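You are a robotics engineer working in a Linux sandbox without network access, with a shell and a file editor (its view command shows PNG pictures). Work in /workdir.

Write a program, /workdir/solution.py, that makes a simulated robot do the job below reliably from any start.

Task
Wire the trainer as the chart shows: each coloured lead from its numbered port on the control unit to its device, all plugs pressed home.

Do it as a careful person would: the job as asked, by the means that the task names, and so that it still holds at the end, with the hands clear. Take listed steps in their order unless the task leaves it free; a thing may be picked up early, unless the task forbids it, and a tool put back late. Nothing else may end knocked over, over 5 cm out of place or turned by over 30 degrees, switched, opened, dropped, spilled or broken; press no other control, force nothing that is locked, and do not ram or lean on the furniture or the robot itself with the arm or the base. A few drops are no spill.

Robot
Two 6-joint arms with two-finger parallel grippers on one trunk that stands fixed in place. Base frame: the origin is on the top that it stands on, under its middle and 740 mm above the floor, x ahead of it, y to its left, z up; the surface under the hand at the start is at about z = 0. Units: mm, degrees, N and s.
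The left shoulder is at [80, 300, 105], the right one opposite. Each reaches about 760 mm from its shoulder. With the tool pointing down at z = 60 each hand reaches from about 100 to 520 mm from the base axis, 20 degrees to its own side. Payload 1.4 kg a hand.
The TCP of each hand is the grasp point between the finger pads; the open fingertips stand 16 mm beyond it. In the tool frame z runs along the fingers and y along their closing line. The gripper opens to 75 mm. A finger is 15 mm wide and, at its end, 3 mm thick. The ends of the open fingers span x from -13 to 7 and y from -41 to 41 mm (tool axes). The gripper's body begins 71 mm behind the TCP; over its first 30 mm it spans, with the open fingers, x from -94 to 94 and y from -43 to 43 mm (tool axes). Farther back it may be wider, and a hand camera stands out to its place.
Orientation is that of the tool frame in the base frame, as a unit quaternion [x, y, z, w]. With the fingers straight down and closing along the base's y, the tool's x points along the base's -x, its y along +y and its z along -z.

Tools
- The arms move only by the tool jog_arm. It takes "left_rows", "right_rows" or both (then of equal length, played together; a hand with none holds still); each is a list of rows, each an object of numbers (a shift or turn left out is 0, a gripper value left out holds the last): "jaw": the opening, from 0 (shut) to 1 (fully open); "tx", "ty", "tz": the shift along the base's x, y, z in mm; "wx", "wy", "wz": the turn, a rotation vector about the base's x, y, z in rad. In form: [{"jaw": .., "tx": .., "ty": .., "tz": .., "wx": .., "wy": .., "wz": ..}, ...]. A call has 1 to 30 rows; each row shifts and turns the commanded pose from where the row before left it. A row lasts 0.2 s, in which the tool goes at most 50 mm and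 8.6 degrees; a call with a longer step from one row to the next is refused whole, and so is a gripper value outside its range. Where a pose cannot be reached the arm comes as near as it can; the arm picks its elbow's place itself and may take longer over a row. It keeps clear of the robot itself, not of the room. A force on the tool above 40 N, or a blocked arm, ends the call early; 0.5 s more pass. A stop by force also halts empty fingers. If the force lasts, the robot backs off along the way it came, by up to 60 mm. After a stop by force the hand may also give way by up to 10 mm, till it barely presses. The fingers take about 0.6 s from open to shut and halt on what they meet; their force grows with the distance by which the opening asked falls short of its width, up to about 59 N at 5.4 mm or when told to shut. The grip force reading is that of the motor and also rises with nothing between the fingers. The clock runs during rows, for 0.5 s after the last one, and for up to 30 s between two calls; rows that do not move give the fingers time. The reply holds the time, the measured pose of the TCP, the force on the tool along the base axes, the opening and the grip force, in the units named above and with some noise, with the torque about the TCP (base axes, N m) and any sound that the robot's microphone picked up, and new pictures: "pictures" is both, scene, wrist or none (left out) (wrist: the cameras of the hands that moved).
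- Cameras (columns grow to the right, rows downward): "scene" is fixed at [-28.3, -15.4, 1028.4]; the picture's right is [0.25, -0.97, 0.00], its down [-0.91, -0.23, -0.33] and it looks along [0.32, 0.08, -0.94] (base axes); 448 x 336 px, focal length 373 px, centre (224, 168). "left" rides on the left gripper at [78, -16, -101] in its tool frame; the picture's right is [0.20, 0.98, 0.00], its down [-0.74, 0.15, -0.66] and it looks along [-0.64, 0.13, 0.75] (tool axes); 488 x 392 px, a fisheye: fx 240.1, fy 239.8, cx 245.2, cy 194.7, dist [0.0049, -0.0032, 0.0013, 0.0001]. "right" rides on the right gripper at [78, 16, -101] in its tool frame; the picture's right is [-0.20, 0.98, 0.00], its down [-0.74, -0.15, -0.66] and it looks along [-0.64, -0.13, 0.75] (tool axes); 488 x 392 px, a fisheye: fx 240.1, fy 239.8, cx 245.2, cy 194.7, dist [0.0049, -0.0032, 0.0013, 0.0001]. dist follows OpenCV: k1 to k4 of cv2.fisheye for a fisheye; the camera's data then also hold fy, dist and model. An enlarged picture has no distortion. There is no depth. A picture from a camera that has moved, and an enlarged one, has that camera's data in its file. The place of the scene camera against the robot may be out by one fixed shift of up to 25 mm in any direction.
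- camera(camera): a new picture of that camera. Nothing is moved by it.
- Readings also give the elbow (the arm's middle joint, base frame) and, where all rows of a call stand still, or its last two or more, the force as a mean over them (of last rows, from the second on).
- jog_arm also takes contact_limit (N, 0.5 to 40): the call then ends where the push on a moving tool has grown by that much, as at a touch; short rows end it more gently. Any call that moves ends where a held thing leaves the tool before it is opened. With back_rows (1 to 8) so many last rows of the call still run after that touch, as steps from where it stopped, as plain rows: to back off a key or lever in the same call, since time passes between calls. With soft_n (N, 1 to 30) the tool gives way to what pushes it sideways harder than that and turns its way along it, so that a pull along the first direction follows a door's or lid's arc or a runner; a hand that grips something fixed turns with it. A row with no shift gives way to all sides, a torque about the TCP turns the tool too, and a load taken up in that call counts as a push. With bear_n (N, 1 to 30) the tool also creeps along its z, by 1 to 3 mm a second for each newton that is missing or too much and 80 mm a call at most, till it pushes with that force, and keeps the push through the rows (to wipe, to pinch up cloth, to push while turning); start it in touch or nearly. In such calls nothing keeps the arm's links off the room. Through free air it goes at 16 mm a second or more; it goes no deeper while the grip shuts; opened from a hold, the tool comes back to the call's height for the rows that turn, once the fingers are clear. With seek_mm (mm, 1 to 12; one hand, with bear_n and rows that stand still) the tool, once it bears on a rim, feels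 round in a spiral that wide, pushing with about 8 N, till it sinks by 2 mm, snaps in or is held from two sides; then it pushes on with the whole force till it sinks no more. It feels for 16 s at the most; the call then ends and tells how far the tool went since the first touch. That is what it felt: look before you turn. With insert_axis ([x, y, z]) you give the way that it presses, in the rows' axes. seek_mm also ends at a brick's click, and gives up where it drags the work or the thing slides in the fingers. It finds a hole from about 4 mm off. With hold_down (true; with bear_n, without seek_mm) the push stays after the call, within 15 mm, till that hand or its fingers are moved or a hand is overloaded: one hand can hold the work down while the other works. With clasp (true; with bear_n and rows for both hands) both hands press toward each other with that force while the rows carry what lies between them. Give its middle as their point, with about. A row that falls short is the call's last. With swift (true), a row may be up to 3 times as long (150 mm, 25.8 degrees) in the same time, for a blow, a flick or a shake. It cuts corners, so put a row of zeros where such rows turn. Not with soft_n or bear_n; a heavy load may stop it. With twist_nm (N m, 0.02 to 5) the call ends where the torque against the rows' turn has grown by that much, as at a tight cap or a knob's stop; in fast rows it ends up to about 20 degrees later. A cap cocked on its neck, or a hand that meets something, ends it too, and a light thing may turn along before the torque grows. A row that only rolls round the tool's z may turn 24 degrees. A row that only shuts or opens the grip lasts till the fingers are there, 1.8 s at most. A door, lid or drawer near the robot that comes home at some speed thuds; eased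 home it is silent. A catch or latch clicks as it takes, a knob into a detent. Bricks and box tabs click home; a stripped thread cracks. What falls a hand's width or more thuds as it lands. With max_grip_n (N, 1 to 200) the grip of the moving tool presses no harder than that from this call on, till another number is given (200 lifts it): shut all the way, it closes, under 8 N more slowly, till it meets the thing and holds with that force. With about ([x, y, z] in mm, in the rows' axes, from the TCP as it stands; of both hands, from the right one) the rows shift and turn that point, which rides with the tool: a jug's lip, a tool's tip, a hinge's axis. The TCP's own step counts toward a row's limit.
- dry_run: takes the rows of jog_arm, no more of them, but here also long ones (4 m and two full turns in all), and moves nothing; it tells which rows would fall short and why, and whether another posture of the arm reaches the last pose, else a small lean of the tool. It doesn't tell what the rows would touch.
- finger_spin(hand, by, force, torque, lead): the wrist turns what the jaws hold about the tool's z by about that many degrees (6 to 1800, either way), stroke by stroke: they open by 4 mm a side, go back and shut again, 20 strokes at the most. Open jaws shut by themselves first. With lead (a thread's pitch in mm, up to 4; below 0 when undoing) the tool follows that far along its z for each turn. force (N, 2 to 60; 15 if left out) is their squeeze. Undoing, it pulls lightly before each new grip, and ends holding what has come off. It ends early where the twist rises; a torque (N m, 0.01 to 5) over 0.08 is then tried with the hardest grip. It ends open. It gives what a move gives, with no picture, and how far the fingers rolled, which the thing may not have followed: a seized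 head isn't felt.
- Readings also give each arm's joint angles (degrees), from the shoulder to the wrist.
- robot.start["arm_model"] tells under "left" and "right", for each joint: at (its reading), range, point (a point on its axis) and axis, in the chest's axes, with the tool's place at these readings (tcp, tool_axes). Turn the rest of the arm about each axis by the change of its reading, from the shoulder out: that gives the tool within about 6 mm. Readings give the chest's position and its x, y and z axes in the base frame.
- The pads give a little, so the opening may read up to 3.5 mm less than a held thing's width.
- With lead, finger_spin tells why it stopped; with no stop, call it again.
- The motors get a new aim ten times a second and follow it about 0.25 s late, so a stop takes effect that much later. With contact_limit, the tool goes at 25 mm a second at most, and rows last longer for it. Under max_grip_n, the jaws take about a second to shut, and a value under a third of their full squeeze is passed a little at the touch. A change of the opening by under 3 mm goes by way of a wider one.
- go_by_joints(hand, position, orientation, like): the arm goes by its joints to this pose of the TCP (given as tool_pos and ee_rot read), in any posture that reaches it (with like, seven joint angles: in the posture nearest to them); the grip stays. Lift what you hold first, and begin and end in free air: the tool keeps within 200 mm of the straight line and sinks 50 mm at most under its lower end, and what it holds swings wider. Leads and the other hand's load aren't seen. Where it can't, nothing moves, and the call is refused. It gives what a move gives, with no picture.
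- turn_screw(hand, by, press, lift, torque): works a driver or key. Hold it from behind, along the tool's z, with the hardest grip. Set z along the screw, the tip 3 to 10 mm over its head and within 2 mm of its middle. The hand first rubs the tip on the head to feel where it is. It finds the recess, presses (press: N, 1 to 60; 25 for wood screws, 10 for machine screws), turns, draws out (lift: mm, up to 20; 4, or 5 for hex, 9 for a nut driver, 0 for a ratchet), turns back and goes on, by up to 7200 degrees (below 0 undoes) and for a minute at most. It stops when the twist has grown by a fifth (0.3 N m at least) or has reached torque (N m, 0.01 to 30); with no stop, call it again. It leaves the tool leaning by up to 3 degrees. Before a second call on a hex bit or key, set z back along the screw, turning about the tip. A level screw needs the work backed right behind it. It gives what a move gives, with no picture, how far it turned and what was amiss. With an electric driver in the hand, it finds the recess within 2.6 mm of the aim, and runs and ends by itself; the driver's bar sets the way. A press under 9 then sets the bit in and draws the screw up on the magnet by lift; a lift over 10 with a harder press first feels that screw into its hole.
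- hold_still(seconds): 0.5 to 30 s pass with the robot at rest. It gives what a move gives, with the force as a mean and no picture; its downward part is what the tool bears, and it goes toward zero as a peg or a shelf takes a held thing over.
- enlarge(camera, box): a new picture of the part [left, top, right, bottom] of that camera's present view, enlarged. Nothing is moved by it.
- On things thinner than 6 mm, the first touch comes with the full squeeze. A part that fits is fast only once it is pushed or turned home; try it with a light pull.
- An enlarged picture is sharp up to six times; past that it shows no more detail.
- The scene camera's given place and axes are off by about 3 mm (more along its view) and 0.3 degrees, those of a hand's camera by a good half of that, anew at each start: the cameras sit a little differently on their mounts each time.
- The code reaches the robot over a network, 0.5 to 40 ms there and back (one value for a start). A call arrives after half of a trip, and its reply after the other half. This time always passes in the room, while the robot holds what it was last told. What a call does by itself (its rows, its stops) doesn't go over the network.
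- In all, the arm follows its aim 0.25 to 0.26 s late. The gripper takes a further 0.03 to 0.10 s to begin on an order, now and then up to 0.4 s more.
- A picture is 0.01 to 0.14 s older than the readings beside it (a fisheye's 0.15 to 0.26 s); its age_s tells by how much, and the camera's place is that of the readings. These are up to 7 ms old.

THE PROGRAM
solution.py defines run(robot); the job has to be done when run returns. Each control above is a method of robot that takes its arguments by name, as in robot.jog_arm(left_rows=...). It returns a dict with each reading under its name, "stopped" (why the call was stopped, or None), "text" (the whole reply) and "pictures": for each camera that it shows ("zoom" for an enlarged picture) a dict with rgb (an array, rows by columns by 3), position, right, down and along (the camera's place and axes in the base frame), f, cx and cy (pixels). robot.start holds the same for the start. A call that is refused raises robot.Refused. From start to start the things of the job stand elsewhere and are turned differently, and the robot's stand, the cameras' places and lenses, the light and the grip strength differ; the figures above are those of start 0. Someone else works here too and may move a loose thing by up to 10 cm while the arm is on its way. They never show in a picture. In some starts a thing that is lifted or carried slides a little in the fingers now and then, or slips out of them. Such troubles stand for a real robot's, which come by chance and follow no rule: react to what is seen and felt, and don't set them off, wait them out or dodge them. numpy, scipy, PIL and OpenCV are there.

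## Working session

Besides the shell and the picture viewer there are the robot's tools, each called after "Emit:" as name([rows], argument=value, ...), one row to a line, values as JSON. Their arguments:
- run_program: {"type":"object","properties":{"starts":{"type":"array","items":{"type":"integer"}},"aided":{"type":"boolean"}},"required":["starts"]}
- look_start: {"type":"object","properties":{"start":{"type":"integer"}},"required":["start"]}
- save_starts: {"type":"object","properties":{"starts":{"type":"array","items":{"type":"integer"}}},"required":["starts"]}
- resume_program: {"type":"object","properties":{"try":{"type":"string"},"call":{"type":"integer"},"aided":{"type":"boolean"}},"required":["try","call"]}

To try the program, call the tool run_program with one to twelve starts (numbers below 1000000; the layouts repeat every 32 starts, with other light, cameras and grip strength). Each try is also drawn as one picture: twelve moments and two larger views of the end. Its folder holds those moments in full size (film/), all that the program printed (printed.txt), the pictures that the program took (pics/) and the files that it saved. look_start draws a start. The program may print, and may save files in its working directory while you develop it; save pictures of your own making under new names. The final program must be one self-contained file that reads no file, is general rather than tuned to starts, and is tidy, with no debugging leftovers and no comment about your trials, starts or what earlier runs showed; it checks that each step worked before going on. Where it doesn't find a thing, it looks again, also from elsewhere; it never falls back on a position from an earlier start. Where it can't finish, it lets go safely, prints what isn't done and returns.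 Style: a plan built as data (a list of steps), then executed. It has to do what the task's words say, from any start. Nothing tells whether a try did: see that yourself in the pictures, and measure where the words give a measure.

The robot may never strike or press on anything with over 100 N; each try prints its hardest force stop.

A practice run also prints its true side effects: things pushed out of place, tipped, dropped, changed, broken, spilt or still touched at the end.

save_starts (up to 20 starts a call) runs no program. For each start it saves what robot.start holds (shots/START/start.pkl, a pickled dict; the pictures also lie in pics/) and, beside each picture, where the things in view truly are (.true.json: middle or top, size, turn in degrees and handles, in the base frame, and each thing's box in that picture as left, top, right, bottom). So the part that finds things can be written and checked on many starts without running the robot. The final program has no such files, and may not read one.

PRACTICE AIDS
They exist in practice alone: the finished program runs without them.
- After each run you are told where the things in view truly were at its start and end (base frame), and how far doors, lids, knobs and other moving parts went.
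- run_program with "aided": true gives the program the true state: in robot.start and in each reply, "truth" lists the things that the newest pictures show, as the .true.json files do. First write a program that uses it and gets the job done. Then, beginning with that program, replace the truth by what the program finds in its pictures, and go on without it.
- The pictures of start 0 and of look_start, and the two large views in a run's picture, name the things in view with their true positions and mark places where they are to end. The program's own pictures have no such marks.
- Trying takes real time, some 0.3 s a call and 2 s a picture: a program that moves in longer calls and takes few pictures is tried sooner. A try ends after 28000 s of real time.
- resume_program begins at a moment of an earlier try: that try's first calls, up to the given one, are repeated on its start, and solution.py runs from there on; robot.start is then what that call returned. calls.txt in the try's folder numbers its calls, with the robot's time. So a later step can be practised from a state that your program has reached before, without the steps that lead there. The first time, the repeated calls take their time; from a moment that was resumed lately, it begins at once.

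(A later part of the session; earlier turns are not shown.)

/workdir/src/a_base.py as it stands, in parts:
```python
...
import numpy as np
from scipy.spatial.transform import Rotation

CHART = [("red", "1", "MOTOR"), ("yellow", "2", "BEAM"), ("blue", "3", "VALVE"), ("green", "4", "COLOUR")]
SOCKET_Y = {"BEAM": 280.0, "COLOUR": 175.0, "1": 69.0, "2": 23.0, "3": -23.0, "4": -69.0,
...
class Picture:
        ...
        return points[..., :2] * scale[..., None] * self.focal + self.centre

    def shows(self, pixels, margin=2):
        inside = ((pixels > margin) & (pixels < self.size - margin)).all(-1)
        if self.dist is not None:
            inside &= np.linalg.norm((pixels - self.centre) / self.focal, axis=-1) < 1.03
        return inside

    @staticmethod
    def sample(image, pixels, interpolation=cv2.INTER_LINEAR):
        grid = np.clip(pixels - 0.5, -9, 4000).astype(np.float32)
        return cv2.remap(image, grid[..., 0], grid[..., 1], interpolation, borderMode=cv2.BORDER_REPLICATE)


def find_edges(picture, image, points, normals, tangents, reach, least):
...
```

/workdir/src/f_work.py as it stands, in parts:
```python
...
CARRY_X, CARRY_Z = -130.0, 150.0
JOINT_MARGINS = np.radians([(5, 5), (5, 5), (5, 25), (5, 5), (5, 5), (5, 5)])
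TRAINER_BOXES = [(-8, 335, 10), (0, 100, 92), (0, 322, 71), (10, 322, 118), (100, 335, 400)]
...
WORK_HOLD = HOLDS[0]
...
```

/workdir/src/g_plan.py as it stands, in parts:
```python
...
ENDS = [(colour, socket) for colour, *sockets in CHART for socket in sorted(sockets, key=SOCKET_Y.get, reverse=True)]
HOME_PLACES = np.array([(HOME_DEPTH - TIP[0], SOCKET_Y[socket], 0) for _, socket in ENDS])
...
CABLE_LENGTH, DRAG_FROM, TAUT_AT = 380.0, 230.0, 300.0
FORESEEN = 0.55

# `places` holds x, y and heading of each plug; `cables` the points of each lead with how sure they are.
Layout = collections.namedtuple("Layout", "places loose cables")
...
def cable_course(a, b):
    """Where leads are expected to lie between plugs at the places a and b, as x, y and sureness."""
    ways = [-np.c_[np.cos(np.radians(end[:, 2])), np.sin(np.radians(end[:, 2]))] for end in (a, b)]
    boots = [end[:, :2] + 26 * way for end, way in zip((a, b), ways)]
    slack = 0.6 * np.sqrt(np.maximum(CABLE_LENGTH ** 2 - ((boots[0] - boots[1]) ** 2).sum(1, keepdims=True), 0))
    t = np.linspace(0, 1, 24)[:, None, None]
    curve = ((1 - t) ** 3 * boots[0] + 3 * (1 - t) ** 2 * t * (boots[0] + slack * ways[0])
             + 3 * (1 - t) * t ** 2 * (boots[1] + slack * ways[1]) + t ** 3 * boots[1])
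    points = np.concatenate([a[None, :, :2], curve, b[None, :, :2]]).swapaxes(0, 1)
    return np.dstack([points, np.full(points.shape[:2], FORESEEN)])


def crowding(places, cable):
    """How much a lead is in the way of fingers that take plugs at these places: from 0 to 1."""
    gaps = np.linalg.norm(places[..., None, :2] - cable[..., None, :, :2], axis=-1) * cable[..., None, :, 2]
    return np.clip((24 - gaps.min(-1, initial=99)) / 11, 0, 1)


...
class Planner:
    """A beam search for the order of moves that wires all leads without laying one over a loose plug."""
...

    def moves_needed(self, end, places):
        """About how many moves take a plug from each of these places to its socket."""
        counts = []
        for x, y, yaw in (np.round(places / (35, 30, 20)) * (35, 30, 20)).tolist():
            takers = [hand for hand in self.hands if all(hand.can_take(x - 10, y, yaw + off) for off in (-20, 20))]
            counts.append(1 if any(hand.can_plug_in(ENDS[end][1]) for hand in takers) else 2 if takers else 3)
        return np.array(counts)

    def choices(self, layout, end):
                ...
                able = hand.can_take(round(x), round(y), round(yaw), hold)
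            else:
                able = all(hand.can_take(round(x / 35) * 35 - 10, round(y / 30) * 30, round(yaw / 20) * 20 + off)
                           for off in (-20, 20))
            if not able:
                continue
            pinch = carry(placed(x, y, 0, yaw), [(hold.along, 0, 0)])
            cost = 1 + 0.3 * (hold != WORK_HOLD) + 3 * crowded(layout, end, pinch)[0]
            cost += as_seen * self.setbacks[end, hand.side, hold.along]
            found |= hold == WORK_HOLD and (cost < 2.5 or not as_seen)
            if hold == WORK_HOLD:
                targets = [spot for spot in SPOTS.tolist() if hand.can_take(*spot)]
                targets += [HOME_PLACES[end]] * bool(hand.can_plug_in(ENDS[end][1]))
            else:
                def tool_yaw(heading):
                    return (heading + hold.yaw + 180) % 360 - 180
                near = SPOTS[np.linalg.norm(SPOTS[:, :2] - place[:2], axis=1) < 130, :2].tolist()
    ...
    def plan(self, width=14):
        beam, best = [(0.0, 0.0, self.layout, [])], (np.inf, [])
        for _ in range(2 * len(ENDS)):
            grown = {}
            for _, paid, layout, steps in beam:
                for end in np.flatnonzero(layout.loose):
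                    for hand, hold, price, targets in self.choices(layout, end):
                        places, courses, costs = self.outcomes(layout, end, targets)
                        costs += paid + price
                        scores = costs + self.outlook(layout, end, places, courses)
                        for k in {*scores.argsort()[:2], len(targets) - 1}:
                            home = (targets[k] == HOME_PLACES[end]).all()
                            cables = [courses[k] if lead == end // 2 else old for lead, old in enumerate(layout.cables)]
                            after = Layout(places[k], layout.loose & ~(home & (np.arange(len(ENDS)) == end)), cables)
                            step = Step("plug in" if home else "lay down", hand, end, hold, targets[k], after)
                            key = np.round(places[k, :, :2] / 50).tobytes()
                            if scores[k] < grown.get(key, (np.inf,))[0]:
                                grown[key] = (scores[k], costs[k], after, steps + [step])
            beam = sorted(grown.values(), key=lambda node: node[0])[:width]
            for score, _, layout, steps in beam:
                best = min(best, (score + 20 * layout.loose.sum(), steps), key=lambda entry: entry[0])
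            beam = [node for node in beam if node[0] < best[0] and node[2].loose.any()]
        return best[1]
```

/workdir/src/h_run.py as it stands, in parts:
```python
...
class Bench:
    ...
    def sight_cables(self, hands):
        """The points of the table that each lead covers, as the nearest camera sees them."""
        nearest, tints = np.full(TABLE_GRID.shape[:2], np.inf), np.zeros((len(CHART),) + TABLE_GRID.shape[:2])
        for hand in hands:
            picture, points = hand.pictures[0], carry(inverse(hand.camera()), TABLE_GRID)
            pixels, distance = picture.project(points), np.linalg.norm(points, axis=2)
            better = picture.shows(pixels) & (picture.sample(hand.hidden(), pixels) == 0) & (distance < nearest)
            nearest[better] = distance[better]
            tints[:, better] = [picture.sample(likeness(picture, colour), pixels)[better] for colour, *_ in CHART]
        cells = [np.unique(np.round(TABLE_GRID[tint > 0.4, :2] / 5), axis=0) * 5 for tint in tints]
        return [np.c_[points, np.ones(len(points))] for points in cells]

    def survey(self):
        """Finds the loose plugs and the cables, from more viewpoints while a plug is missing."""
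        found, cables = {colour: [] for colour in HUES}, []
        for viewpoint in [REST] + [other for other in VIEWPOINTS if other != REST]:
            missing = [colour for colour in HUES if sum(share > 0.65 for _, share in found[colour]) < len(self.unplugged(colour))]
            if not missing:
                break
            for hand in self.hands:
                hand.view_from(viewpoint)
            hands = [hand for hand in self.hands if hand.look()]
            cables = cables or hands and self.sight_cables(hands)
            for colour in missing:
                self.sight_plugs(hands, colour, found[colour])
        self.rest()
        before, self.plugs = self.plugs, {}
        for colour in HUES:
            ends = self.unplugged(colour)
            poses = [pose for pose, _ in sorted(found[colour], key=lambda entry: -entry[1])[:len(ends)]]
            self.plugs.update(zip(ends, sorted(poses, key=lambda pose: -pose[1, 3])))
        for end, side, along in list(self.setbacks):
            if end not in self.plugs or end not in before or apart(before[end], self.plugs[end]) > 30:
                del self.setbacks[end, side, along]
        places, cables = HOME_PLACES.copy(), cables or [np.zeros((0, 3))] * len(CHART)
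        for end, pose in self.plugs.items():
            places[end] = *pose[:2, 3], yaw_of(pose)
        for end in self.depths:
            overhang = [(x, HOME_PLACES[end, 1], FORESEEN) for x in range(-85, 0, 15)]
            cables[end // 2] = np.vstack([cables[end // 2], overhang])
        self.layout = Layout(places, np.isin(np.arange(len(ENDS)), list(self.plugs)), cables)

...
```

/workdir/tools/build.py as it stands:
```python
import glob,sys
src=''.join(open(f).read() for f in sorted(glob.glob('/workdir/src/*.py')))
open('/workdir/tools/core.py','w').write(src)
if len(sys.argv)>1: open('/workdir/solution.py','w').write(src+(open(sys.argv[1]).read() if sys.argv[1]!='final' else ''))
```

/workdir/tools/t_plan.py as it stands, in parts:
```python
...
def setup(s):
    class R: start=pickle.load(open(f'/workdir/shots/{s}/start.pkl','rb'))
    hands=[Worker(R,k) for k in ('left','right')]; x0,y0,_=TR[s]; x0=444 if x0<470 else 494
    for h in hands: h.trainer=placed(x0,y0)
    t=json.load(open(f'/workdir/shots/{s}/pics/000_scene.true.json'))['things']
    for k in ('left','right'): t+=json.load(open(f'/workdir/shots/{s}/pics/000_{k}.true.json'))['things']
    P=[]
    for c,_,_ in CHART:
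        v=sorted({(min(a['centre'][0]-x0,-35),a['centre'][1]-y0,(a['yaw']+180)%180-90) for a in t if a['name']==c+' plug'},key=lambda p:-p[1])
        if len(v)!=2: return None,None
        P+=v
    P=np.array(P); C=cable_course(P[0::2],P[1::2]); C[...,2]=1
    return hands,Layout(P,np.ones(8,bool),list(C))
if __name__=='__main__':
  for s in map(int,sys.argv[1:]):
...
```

```bash
cd /workdir; python3 - <<'E'
s=open('src/f_work.py').read()
s=s.replace("(5, 5), (5, 5), (5, 25),","(5, 5), (5, 5), (30, 5),")
open('src/f_work.py','w').write(s)
s=open('src/g_plan.py').read()
s=s.replace("FORESEEN = 0.55","SEEN_BLUR, FORESEEN_BLUR = 2.0, 8.0")
s=s.replace("with how sure they are","with their blur in mm").replace("as x, y and sureness","as x, y and blur").replace("FORESEEN)","FORESEEN_BLUR)")
s=s.replace('''    gaps = np.linalg.norm(places[..., None, :2] - cable[..., None, :, :2], axis=-1) * cable[..., None, :, 2]
    return np.clip((24 - gaps.min(-1, initial=99)) / 11, 0, 1)
''','''    gaps = np.hypot(places[..., 0, None] - cable[..., None, :, 0], places[..., 1, None] - cable[..., None, :, 1])
    return expit(((17 - gaps) / cable[..., None, :, 2]).max(-1, initial=-99))
''')
s=s.replace("            cost += as_seen * self.setbacks","            cost += self.stretch(hand, y) + as_seen * self.setbacks")
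s=s.replace("costs += paid + price","costs += paid + price + self.stretch(hand, targets[:, 1])")
s=s.replace('''    def moves_needed(''','''    @staticmethod
    def stretch(hand, y):
        """A small cost for reaching across to the other arm's side."""
        return np.maximum(-(y + hand.trainer[1, 3]) * np.sign(hand.pivots[0, 1]), 0) / 600

    def moves_needed(''')
s=s.replace("        return best[1]","        self.cost = best[0]\n        return best[1]")
open('src/g_plan.py','w').write(s)
s=open('src/a_base.py').read()
s=s.replace("import Rotation\n","import Rotation\nfrom scipy.special import expit\n")
open('src/a_base.py','w').write(s)
s=open('src/h_run.py').read()
s=s.replace("np.ones(len(points))]","np.full(len(points), SEEN_BLUR)]")
s=s.replace("[(x, HOME_PLACES[end, 1], FORESEEN) for x in range(-85, 0, 15)]","[(x, HOME_PLACES[end, 1] + y, SEEN_BLUR) for x in range(-70, 0, 15) for y in (-12, 12)]")
open('src/h_run.py','w').write(s)
s=open('tools/t_plan.py').read()
s=s[:s.index("if __name__")].replace("C[...,2]=1","C[...,2]=SEEN_BLUR")+'''
def show(plan): return ' '.join(f"{p.hand.side[0].upper()}:{ENDS[p.end][0][0]}"+(ENDS[p.end][1][:2] if p.action=='plug in' else f"{'lr'[p.end%2]}({p.target[0]:.0f},{p.target[1]:.0f})")+('' if p.hold==WORK_HOLD else str(tuple(p.hold))) for p in plan)
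def one(s):
    hands,L=setup(s)
    if L is None: return f'{s} missing'
    o=''
    for w in (14,50):
        t=time.time(); P=Planner(hands,L,collections.Counter()); plan=P.plan(w)
        o+=f"{s} y{hands[0].trainer[1,3]:.0f} w{w} n{len(plan)} c{P.cost:.1f} t{time.time()-t:.0f} {show(plan)}\\n"
    return o[:-1]
if __name__=='__main__':
    import multiprocessing as mp
    for r in mp.Pool(2).imap(one,map(int,sys.argv[1:])): print(r,flush=True)
'''
open('tools/t_plan.py','w').write(s)
E
python3 tools/build.py; cd tools; OMP_NUM_THREADS=1 timeout 550 python3 t_plan.py 0 1 2 3 5 6 8 9 12 15
```

```text
0 y40 w14 n14 c59.7 t8 R:yl(-175,-180) L:br(-70,-60) L:b3 L:r1 R:br(-210,-120) L:gl(-105,120) L:g4 R:rMO L:gCO R:yr(-70,-300) R:br(-140,-240) R:yr(-105,-300) R:yl(-70,-120) R:bVA
0 y40 w50 n13 c16.2 t11 L:br(-140,-90) L:b3 L:gl(-175,30) R:g4 L:gCO R:yl(-105,-180) L:r1 R:bVA R:yl(-210,-60) L:yl(-70,120) R:rMO L:y2 L:yBE
1 y-56 w14 n15 c18.3 t11 L:r1 R:rMO R:g4 L:gCO L:br(-210,180) R:yl(-210,-60) R:yr(-175,-210) R:yl(-210,60) R:y2 L:yBE R:br(-70,120) L:bl(-210,240) R:br(-210,-90) R:b3 R:bVA
1 y-56 w50 n14 c17.5 t12 L:r1 R:rMO L:gCO L:br(-105,120) R:g4 R:yl(-210,-60) R:yr(-175,-210) R:yl(-210,60) R:y2 L:yBE L:bl(-210,270) R:br(-210,-60) R:b3 R:bVA
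2 y38 w14 n13 c16.4 t9 L:r1 R:g4 L:yl(-70,120) R:rMO L:br(-70,30) L:gCO L:br(-70,0) L:bl(-70,30) R:br(-140,-210) L:b3 R:y2 R:bVA L:yBE
2 y38 w50 n10 c14.7 t8 L:yl(-175,90) R:rMO R:y2 L:r1 R:g4 L:br(-70,-120) L:yBE L:gCO L:b3 R:bVA
3 y56 w14 n13 c17.8 t9 R:g4 R:yl(-70,-180) L:r1 L:gCO L:br(-210,-60) L:b3 R:bVA L:yl(-70,-120) R:rMO R:yr(-210,-240) L:yl(-210,90) L:y2 L:yBE
3 y56 w50 n12 c16.4 t8 R:g4 L:r1 L:gCO L:br(-210,-60) L:b3 R:bVA R:yl(-70,-150) R:yr(-210,-210) L:yl(-210,120) R:rMO L:y2 L:yBE
5 y-98 w14 n10 c14.9 t6 R:g4 R:rMO R:r1 R:gCO R:yl(-210,60) R:y2 R:br(-210,-60) R:b3 R:bVA L:yBE
5 y-98 w50 n10 c14.6 t8 R:gCO R:g4 R:rMO R:r1 R:br(-210,-60) R:b3 R:yl(-210,60) R:y2 R:bVA L:yBE
6 y83 w14 n11 c15.5 t9 L:r1 R:rMO L:g4 L:gCO L:br(-210,30) L:br(-210,-60) L:b3 L:yl(-210,60) L:y2 L:yBE R:bVA
6 y83 w50 n10 c15.0 t10 L:r1 R:rMO L:g4 L:yl(-210,60) L:gCO L:y2 L:br(-210,-60) L:b3 L:yBE R:bVA
8 y-106 w14 n13 c16.7 t7 R:r1 R:gl(-70,120) R:rMO R:g4 R:yl(-70,0) R:yr(-70,-30) R:yl(-175,180) R:y2 R:br(-70,-30) R:b3 L:yBE R:bVA L:gCO
8 y-106 w50 n13 c16.4 t10 R:r1 R:gl(-70,120) R:rMO R:g4 R:yl(-105,-30) R:yr(-210,-120) R:yl(-210,90) R:y2 L:yBE R:br(-70,-30) R:b3 R:bVA L:gCO
9 y108 w14 n10 c14.0 t9 L:gCO L:g4 L:yl(-210,90) L:r1 L:rMO L:y2 L:br(-70,-120) L:b3 R:bVA L:yBE
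9 y108 w50 n11 c13.7 t9 L:gl(-140,90) L:g4 L:yl(-210,120) L:r1 L:y2 L:rMO L:br(-210,-90) L:b3 L:gCO L:yBE R:bVA
12 y-17 w14 n14 c18.1 t11 L:r1 L:gl(-105,120) R:g4 L:br(-210,150) L:gCO R:yl(-210,90) R:rMO L:y2 L:yBE L:br(-70,120) L:bl(-210,180) R:br(-210,-90) R:b3 R:bVA
12 y-17 w50 n12 c16.3 t10 L:r1 L:gCO R:g4 R:yl(-210,90) R:rMO L:y2 L:br(-70,120) L:yBE L:bl(-210,180) R:br(-210,-90) R:b3 R:bVA
15 y-90 w14 n9 c56.6 t8 R:rMO R:r1 R:g4 L:br(-210,60) R:gCO R:bl(-210,120) R:br(-210,-120) R:b3 R:bVA
15 y-90 w50 n14 c18.9 t8 R:rMO R:r1 R:g4 L:br(-210,60) L:bl(-105,210) R:br(-70,-120) R:gCO R:b3 R:yl(-70,-270) R:yr(-105,-300) R:yl(-210,30) R:y2 R:bVA L:yBE
```

```bash
cd /workdir && wc -l src/*.py tools/*.py && cat src/a_base.py
```

```text
   147 src/a_base.py
   119 src/b_face.py
   101 src/c_arm.py
   134 src/d_plug.py
   135 src/e_hand.py
   255 src/f_work.py
   149 src/g_plan.py
   221 src/h_run.py
    31 tools/ba0.py
    95 tools/ba1.py
     4 tools/build.py
    19 tools/cam.py
  1261 tools/core.py
    45 tools/dev.py
    26 tools/kin.py
     9 tools/lay.py
    10 tools/ld.py
    15 tools/mont.py
    11 tools/rec.py
    19 tools/t_b.py
    17 tools/t_det.py
    33 tools/t_dq.py
    38 tools/t_f.py
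    16 tools/t_h.py
    12 tools/t_lock.py
    16 tools/t_p.py
    28 tools/t_plan.py
    17 tools/t_r.py
    30 tools/x.py
    32 tools/x_common.py
    30 tools/x_fing.py
  3075 total
"""Wires the trainer as its chart shows.

The hands' readings are degrees and millimetres off, so each hand measures its true pose with its own
camera against the trainer's front face. Unless said otherwise, poses are 4 x 4 matrices in the trainer
frame: origin on the table under the middle of the four ports, x into the face, y to the left, z up.
"""
import collections
import functools
import itertools

import cv2
import numpy as np
from scipy.spatial.transform import Rotation
from scipy.special import expit

CHART = [("red", "1", "MOTOR"), ("yellow", "2", "BEAM"), ("blue", "3", "VALVE"), ("green", "4", "COLOUR")]
SOCKET_Y = {"BEAM": 280.0, "COLOUR": 175.0, "1": 69.0, "2": 23.0, "3": -23.0, "4": -69.0,
            "MOTOR": -175.0, "VALVE": -280.0}
SOCKET_Z = 34.0
HOLE_R, RING_INNER_R, RING_OUTER_R = 3.25, 5.9, 10.4


# ---------------------------------------------------------------- geometry

def frame(rotation=np.eye(3), origin=(0, 0, 0)):
    result = np.eye(4)
    result[:3, :3], result[:3, 3] = rotation, origin
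    return result


def turn(vector):
    return cv2.Rodrigues(np.asarray(vector, float))[0]


def turn_vector(rotation):
    return Rotation.from_matrix(rotation).as_rotvec()


def placed(x=0.0, y=0.0, z=0.0, yaw=0.0, pitch=0.0, roll=0.0):
    return frame(Rotation.from_euler("ZYX", [yaw, pitch, roll], degrees=True).as_matrix(), (x, y, z))


def inverse(pose):
    return frame(pose[:3, :3].T, -pose[:3, :3].T @ pose[:3, 3])


def carry(pose, points):
    return np.asarray(points, float) @ pose[:3, :3].T + pose[:3, 3]


def shifted(pose, step):
    """The pose moved by step[:3] and turned about its own origin by step[3:]."""
    step = np.r_[step, np.zeros(6 - len(step))]
    return frame(turn(step[3:]) @ pose[:3, :3], pose[:3, 3] + step[:3])


def step_between(a, b):
    return np.r_[b[:3, 3] - a[:3, 3], turn_vector(b[:3, :3] @ a[:3, :3].T)]


def yaw_of(pose):
    return np.degrees(np.arctan2(pose[1, 0], pose[0, 0]))


def unit(vectors):
    return vectors / (np.linalg.norm(vectors, axis=-1, keepdims=True) + 1e-12)


# ---------------------------------------------------------------- pictures

class Picture:
    """One picture with its lens. Points are given in the camera's frame."""

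    def __init__(self, data, balance=None):
        rgb = np.asarray(data["rgb"], np.float32)
        if balance is None:
            lit = rgb[(rgb.min(2) > 50) & (rgb.max(2) < 245)]
            balance = 1 / np.median(lit / lit.mean(1, keepdims=True), axis=0) if len(lit) else np.ones(3, np.float32)
        self.balance, self.rgb = balance, rgb * balance
        self.grey = cv2.GaussianBlur(self.rgb.mean(2), (0, 0), 0.6)
        self.size = np.array(self.rgb.shape[1::-1])
        self.focal = np.array([data["f"], data.get("fy", data["f"])])
        self.centre = np.array([data["cx"], data["cy"]])
        self.dist = data["dist"] if data.get("model") == "fisheye" else None
        axes = Rotation.from_matrix(np.array([data["right"], data["down"], data["along"]]).T)
        self.reading = frame(axes.as_matrix(), data["position"])

    def project(self, points):
        if self.dist is None:
            scale = 1 / np.maximum(points[..., 2], 1.0)
        else:
            radius = np.hypot(points[..., 0], points[..., 1]) + 1e-9
            angle = np.arctan2(radius, points[..., 2])
            scale = angle * np.polyval(np.r_[self.dist[::-1], 1.0], angle ** 2) / radius
        return points[..., :2] * scale[..., None] * self.focal + self.centre

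    def shows(self, pixels, margin=2):
        inside = ((pixels > margin) & (pixels < self.size - margin)).all(-1)
        if self.dist is not None:
            inside &= np.linalg.norm((pixels - self.centre) / self.focal, axis=-1) < 1.03
        return inside

    @staticmethod
    def sample(image, pixels, interpolation=cv2.INTER_LINEAR):
        grid = np.clip(pixels - 0.5, -9, 4000).astype(np.float32)
        return cv2.remap(image, grid[..., 0], grid[..., 1], interpolation, borderMode=cv2.BORDER_REPLICATE)


def find_edges(picture, image, points, normals, tangents, reach, least):
    """Looks up to `reach` mm across model edges for the steepest rise of a grey image along the normals,
    or for the steepest change of a coloured one.

    Returns the pixels found, the edges' normals in the picture, pixels per mm and which were found.
    """
    pixels = picture.project(points)
    along = picture.project(points + 0.05 * tangents) - pixels
    across = unit(np.c_[-along[:, 1], along[:, 0]])
    scale = ((picture.project(points + 0.05 * normals) - pixels) * across).sum(1) / 0.05
    across *= np.sign(scale)[:, None]
    scale = np.abs(scale) + 1e-6
    spacing = np.maximum(reach * scale, 1.5) / 10
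    line = pixels[:, None] + across[:, None] * (spacing[:, None] * np.arange(-12, 13))[..., None]
    profile = picture.sample(image, line, cv2.INTER_CUBIC)
    if profile.ndim == 3:
        profile = (profile * unit(profile[:, -4:].mean(1) - profile[:, :4].mean(1))[:, None]).sum(2)
    rise = (profile[:, 2:] - profile[:, :-2]) / (2 * spacing[:, None])
    rows, peak = np.arange(len(points)), rise[:, 1:-1].argmax(1) + 1
    before, top, after = rise[rows, peak - 1], rise[rows, peak], rise[rows, peak + 1]
    found = (top > least) & (top >= before) & (top >= after) & picture.shows(line).all(1)
    offset = peak - 11 + np.clip((before - after) / (2 * (before - 2 * top + after) - 1e-9), -1, 1)
    return pixels + across * (offset * spacing)[:, None], across, scale, found


def robust_fit(misfit, covariance, start=None, worth=1.0, rounds=4):
    """Gauss-Newton with a prior round zero. Misfits are in units of their noise, and outliers fade.

    Returns the best step, the misfits that are left, and the step's covariance.
    """
    root = np.linalg.cholesky(covariance)
    x = np.zeros(len(root)) if start is None else np.linalg.solve(root, start)
    for _ in range(rounds):
        now = misfit(root @ x)
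        slope = np.stack([(misfit(root @ (x + d)) - now) / 1e-3 for d in np.eye(len(x)) * 1e-3], 1)
        weighted = worth * slope.T / (1 + (now / 2) ** 2) ** 2
        normal = weighted @ slope + np.eye(len(x))
        x = x - np.linalg.solve(normal, weighted @ now + x)
    return root @ x, misfit(root @ x), root @ np.linalg.inv(normal) @ root.T
```

```bash
cd /workdir && cat src/b_face.py src/c_arm.py
```

```text
# ---------------------------------------------------------------- the trainer's face

def face_labels():
    """Each label as middle y, middle z, half width and half height."""
    labels = {"unit": (0.0, SOCKET_Z + 47.9, 45.0, 7.0)}
    for name, y in SOCKET_Y.items():
        labels[name] = (y, SOCKET_Z + 22.9, 8.5, 8.5) if name.isdigit() else (y, SOCKET_Z + 25.9, 36.0, 7.0)
    return labels


def face_edges():
    """Points on the outlines of holes, rings and labels, with normals that point to the brighter side."""
    points, normals, wide = [], [], []
    for name, y in SOCKET_Y.items():
        circles = [(HOLE_R, 1, 12)]
        if name not in ("COLOUR", "BEAM"):
            circles += [(RING_INNER_R, 1, 14), (RING_OUTER_R, -1, 24)]
        for radius, side, count in circles:
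            for angle in np.arange(count) * 2 * np.pi / count:
                way = np.array([0, np.cos(angle), np.sin(angle)])
                points.append((0, y, SOCKET_Z) + radius * way)
                normals.append(side * way)
                wide.append(radius != RING_INNER_R)
    for name, (y, z, width, height) in face_labels().items():
        if name == "COLOUR":
            continue
        for side in (-1, 1):
            across = np.linspace(-1, 1, 6 if name.isdigit() else 14) * (width - 1.5)
            upward = np.linspace(-1, 1, 6) * (height - 1.5)
            points += [(0, y + d, z + side * height) for d in across] + [(0, y + side * width, z + d) for d in upward]
            normals += [(0, 0, -side)] * len(across) + [(0, -side, 0)] * len(upward)
            wide += [True] * (len(across) + len(upward))
    return np.array(points, float), np.array(normals, float), np.array(wide)


def face_contrast(rgb, valid):
    """Fine brightness contrast and coarse yellow-blue contrast of a flattened picture."""
    def blurred(image, width):
        return cv2.GaussianBlur(image * valid, (0, 0), width) / (cv2.GaussianBlur(valid, (0, 0), width) + 1e-3)
    level = np.log(rgb + 25)
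    fine = blurred(level.mean(2), 0.7) - blurred(level.mean(2), 3)
    fine /= np.sqrt(blurred(fine ** 2, 5)) + 0.06
    tint = level[..., 0] - level[..., 2]
    return np.dstack([fine, np.clip(tint - np.median(tint), -0.8, 0.8) * 0.4]).astype(np.float32) * valid[..., None]


def face_grid(margin_y=0, margin_z=0):
    """Points 2 mm apart on the plane of the face."""
    y, z = np.meshgrid(np.arange(324 + margin_y, -325 - margin_y, -2.0), np.arange(94 + margin_z, 11 - margin_z, -2.0))
    return np.stack([0 * y, y, z], -1)


def face_pattern():
    """How the face looks from the front, and which points of face_grid belong to it."""
    _, y, z = np.moveaxis(face_grid(), -1, 0)
    rgb, solid = np.full(y.shape + (3,), 130, np.float32), np.zeros(y.shape, np.float32)
    paints = {"BEAM": (170, 130, 15), "COLOUR": (165, 165, 165), "MOTOR": (35, 35, 35), "VALVE": (25, 65, 120)}
    for middle, width, top, paint in [(0, 99, 92, (85, 88, 92))] + [(SOCKET_Y[n], 39, 71, p) for n, p in paints.items()]:
        box = (abs(y - middle) < width) & (z < top)
        rgb[box], solid[box] = paint, 1
    for middle, level, width, height in face_labels().values():
        rgb[(abs(y - middle) < width) & (abs(z - level) < height)] = 170
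        rgb[(abs(y - middle) < 0.65 * width - 2) & (abs(z - level) < 0.65 * height)] = 105
    for middle in SOCKET_Y.values():
        radius = np.hypot(y - middle, z - SOCKET_Z)
        rgb[(radius > RING_INNER_R) & (radius < RING_OUTER_R)] = 150
        rgb[radius < HOLE_R] = 40
    return face_contrast(rgb, solid), solid


FACE_POINTS, FACE_NORMALS, FACE_WIDE = face_edges()
FACE_PATTERN, FACE_SOLID = face_pattern()


def match_face(picture, hidden, guesses, margin_y, margin_z):
    """Slides the face's pattern over the picture from each guess; gives the camera poses, best first."""
    grid, rated = face_grid(margin_y, margin_z), []
    smooth = cv2.GaussianBlur(picture.rgb, (0, 0), 0.7)
    for guess in guesses:
        pixels = picture.project(carry(inverse(guess), grid))
        valid = picture.shows(pixels) * (1 - picture.sample(hidden, pixels))
        seen = face_contrast(picture.sample(smooth, pixels), valid.astype(np.float32))
        score = cv2.matchTemplate(seen, FACE_PATTERN, cv2.TM_CCORR)
        energy = cv2.matchTemplate((seen ** 2).sum(2), FACE_SOLID, cv2.TM_CCORR)
        score /= np.sqrt(np.abs(energy) + 100)
        row, column = np.unravel_index(score.argmax(), score.shape)
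        rated.append((score.max(), shifted(guess, [0, 2 * column - margin_y, 2 * row - margin_z])))
    return [camera for _, camera in sorted(rated, key=lambda entry: -entry[0])]


def fit_face(pictures, hidden, expected, covariance, camera, reaches):
    """Fits the camera's pose, from `camera` on, to the face's edges in pictures taken from one place.

    Returns the pose, its covariance, how many edge points agree with it, and their share of those in view.
    """
    for reach in reaches:
        chosen = FACE_WIDE | (reach < 1.6)
        points, normals = FACE_POINTS[chosen], FACE_NORMALS[chosen]
        local = carry(inverse(camera), points)
        ways = normals @ camera[:3, :3], np.cross(normals, [1, 0, 0]) @ camera[:3, :3]
        unseen = pictures[0].sample(hidden, pictures[0].project(local)[None])[0] < 0.01
        matches, in_view = [], 0
        for picture in sorted(pictures, key=lambda p: -p.focal[0]):
            pixels, across, scale, found = find_edges(picture, picture.grey, local, *ways, reach, 1.5)
            shown = unseen & picture.shows(picture.project(local), 6) & (scale > 0.25)
            unseen, in_view, use = unseen & ~shown, in_view + shown.sum(), shown & found
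            noise = np.hypot(0.3, 0.35 * max(reach - 0.6, 0) * scale)
            matches.append((picture, points[use], pixels[use], across[use] / noise[use, None]))

        def misfit(step):
            back = inverse(shifted(expected, step))
            return np.concatenate([((picture.project(carry(back, model)) - pixels) * across).sum(1)
                                   for picture, model, pixels, across in matches])
        step, rest, left = robust_fit(misfit, covariance, step_between(expected, camera), 0.3, 3)
        camera = shifted(expected, step)
    agreeing = int((abs(rest) < 2).sum())
    return camera, left, agreeing, agreeing / max(1, in_view)


# ---------------------------------------------------------------- the arms

JOINTS = [0, 1, 3, 4, 5, 6]
DEAD_BAND = np.radians([0.45, 1.15, 1.0, 0.8, 0.8, 0.7])
PLAY = np.radians([0.18, 0.1, 0.1, 0.09, 0.1, 0.06])
STIFFNESS = 1000 * np.array([80, 80, 80, 10, 10, 10.0])
FULL_OPENING = 75.0
ROW_KEYS = ("tx", "ty", "tz", "wx", "wy", "wz")


def tool_pose(x, y, z, yaw, tilt):
    """Fingers down, closing across the heading `yaw`, and swung ahead by `tilt`."""
    return placed(x, y, z, yaw, 180 - tilt)


class Arm:
    """Kinematics and motion of one arm. Poses are in the base frame, as the motors read them."""

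    def __init__(self, robot, side):
        self.robot, self.side = robot, side
        model, chest = robot.start["arm_model"][side], np.array(robot.start["chest position"])
        self.zero = np.radians(model["at"])[JOINTS]
        self.limits = np.radians(model["range"])[JOINTS]
        self.pivots = np.array(model["point"])[JOINTS] + chest
        self.axes = unit(np.array(model["axis"])[JOINTS])
        self.home = frame(Rotation.from_matrix(np.array(model["tool_axes"]).T).as_matrix(), model["tcp"] + chest)
        self.mount = inverse(self.home) @ Picture(robot.start["pictures"][side]).reading
        self.joints, self.heard_pop = self.zero, False
        self.note(robot.start)
        self.aim = self.motors
        self.lead = np.array([-DEAD_BAND, DEAD_BAND])

    def forward(self, joints):
        """The tool's pose and its Jacobian."""
        link, pivots, axes = np.eye(4), [], []
        for pivot, axis, angle in zip(self.pivots, self.axes, joints - self.zero):
            pivots.append(carry(link, pivot))
            axes.append(link[:3, :3] @ axis)
            rotation = turn(axis * angle)
            link = link @ frame(rotation, pivot - rotation @ pivot)
        pose = link @ self.home
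        return pose, np.r_[np.cross(axes, pose[:3, 3] - pivots).T, np.transpose(axes)]

    def solve(self, pose, joints=None):
        """Joint angles for a pose of the tool, and by how many mm they miss it."""
        joints = np.array(self.zero if joints is None else joints)
        weights = np.array([1, 1, 1, 200, 200, 200.0])
        for _ in range(40):
            reached, slope = self.forward(joints)
            miss, slope = step_between(reached, pose) * weights, slope * weights[:, None]
            if np.linalg.norm(miss) < 1e-3:
                break
            change = np.linalg.solve(slope.T @ slope + 20 * np.eye(6), slope.T @ miss)
            joints = np.clip(joints + change * min(1, 0.4 / (abs(change).max() + 1e-9)), *self.limits.T)
        return joints, np.linalg.norm(miss)

    def note(self, reply):
        pose = frame(Rotation.from_quat(reply[self.side + "_ee_rot"]).as_matrix(), reply[self.side + "_tool_pos"])
        self.motors = self.solve(pose, np.radians(reply[self.side + "_joint angles"])[JOINTS])[0]
        self.joints = np.clip(self.joints, self.motors - PLAY, self.motors + PLAY)
        self.opening = reply[self.side + "_grip_width"]
        self.heard_pop |= "pop" in str(reply.get("heard"))
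        self.reply = reply

    def play(self, rows, **options):
        for first in range(0, len(rows), 30):
            self.note(self.robot.jog_arm(**{self.side + "_rows": rows[first:first + 30]}, **options))
            if self.reply["stopped"]:
                self.aim = self.motors
                return False
        return True

    def glide(self, aims, stride=25.0, rest=2, opening=None, **options):
        """Moves the aim in straight lines through the poses of these joint angles, `stride` mm a row."""
        rows = []
        for aim in aims:
            step = step_between(self.forward(self.aim)[0], self.forward(aim)[0])
            count = int(max(np.linalg.norm(step[:3]), 240 * np.linalg.norm(step[3:])) / stride) + 1
            rows += [dict(zip(ROW_KEYS, (step / count).tolist())) for _ in range(count)]
            self.aim = np.array(aim)
        rows += [{"tx": 0.0} for _ in range(rest)]
        if opening is not None:
            rows[0]["jaw"] = opening / FULL_OPENING
        return self.play(rows, **options)

    def led(self, joints, since):
        """The aim that brings the joints from `since` to these angles against their friction."""
        share = np.clip((joints - since) / np.radians(0.4) + 0.5, 0, 1)
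        return joints + self.lead[0] + share * (self.lead[1] - self.lead[0])

    def steer(self, joints, stride=25.0, **options):
        """One move to these joint angles. Learns from it by how much the aim has to lead each joint."""
        before = self.joints
        if not self.glide([self.led(joints, before)], stride, 2, **options):
            return False
        lag = np.clip(self.aim - self.joints, -2.5 * DEAD_BAND, 2.5 * DEAD_BAND)
        for way, sign in enumerate((-1, 1)):
            self.lead[way] += 0.35 * (lag - self.lead[way]) * (sign * (self.joints - before) > np.radians(0.7))
        return True
```

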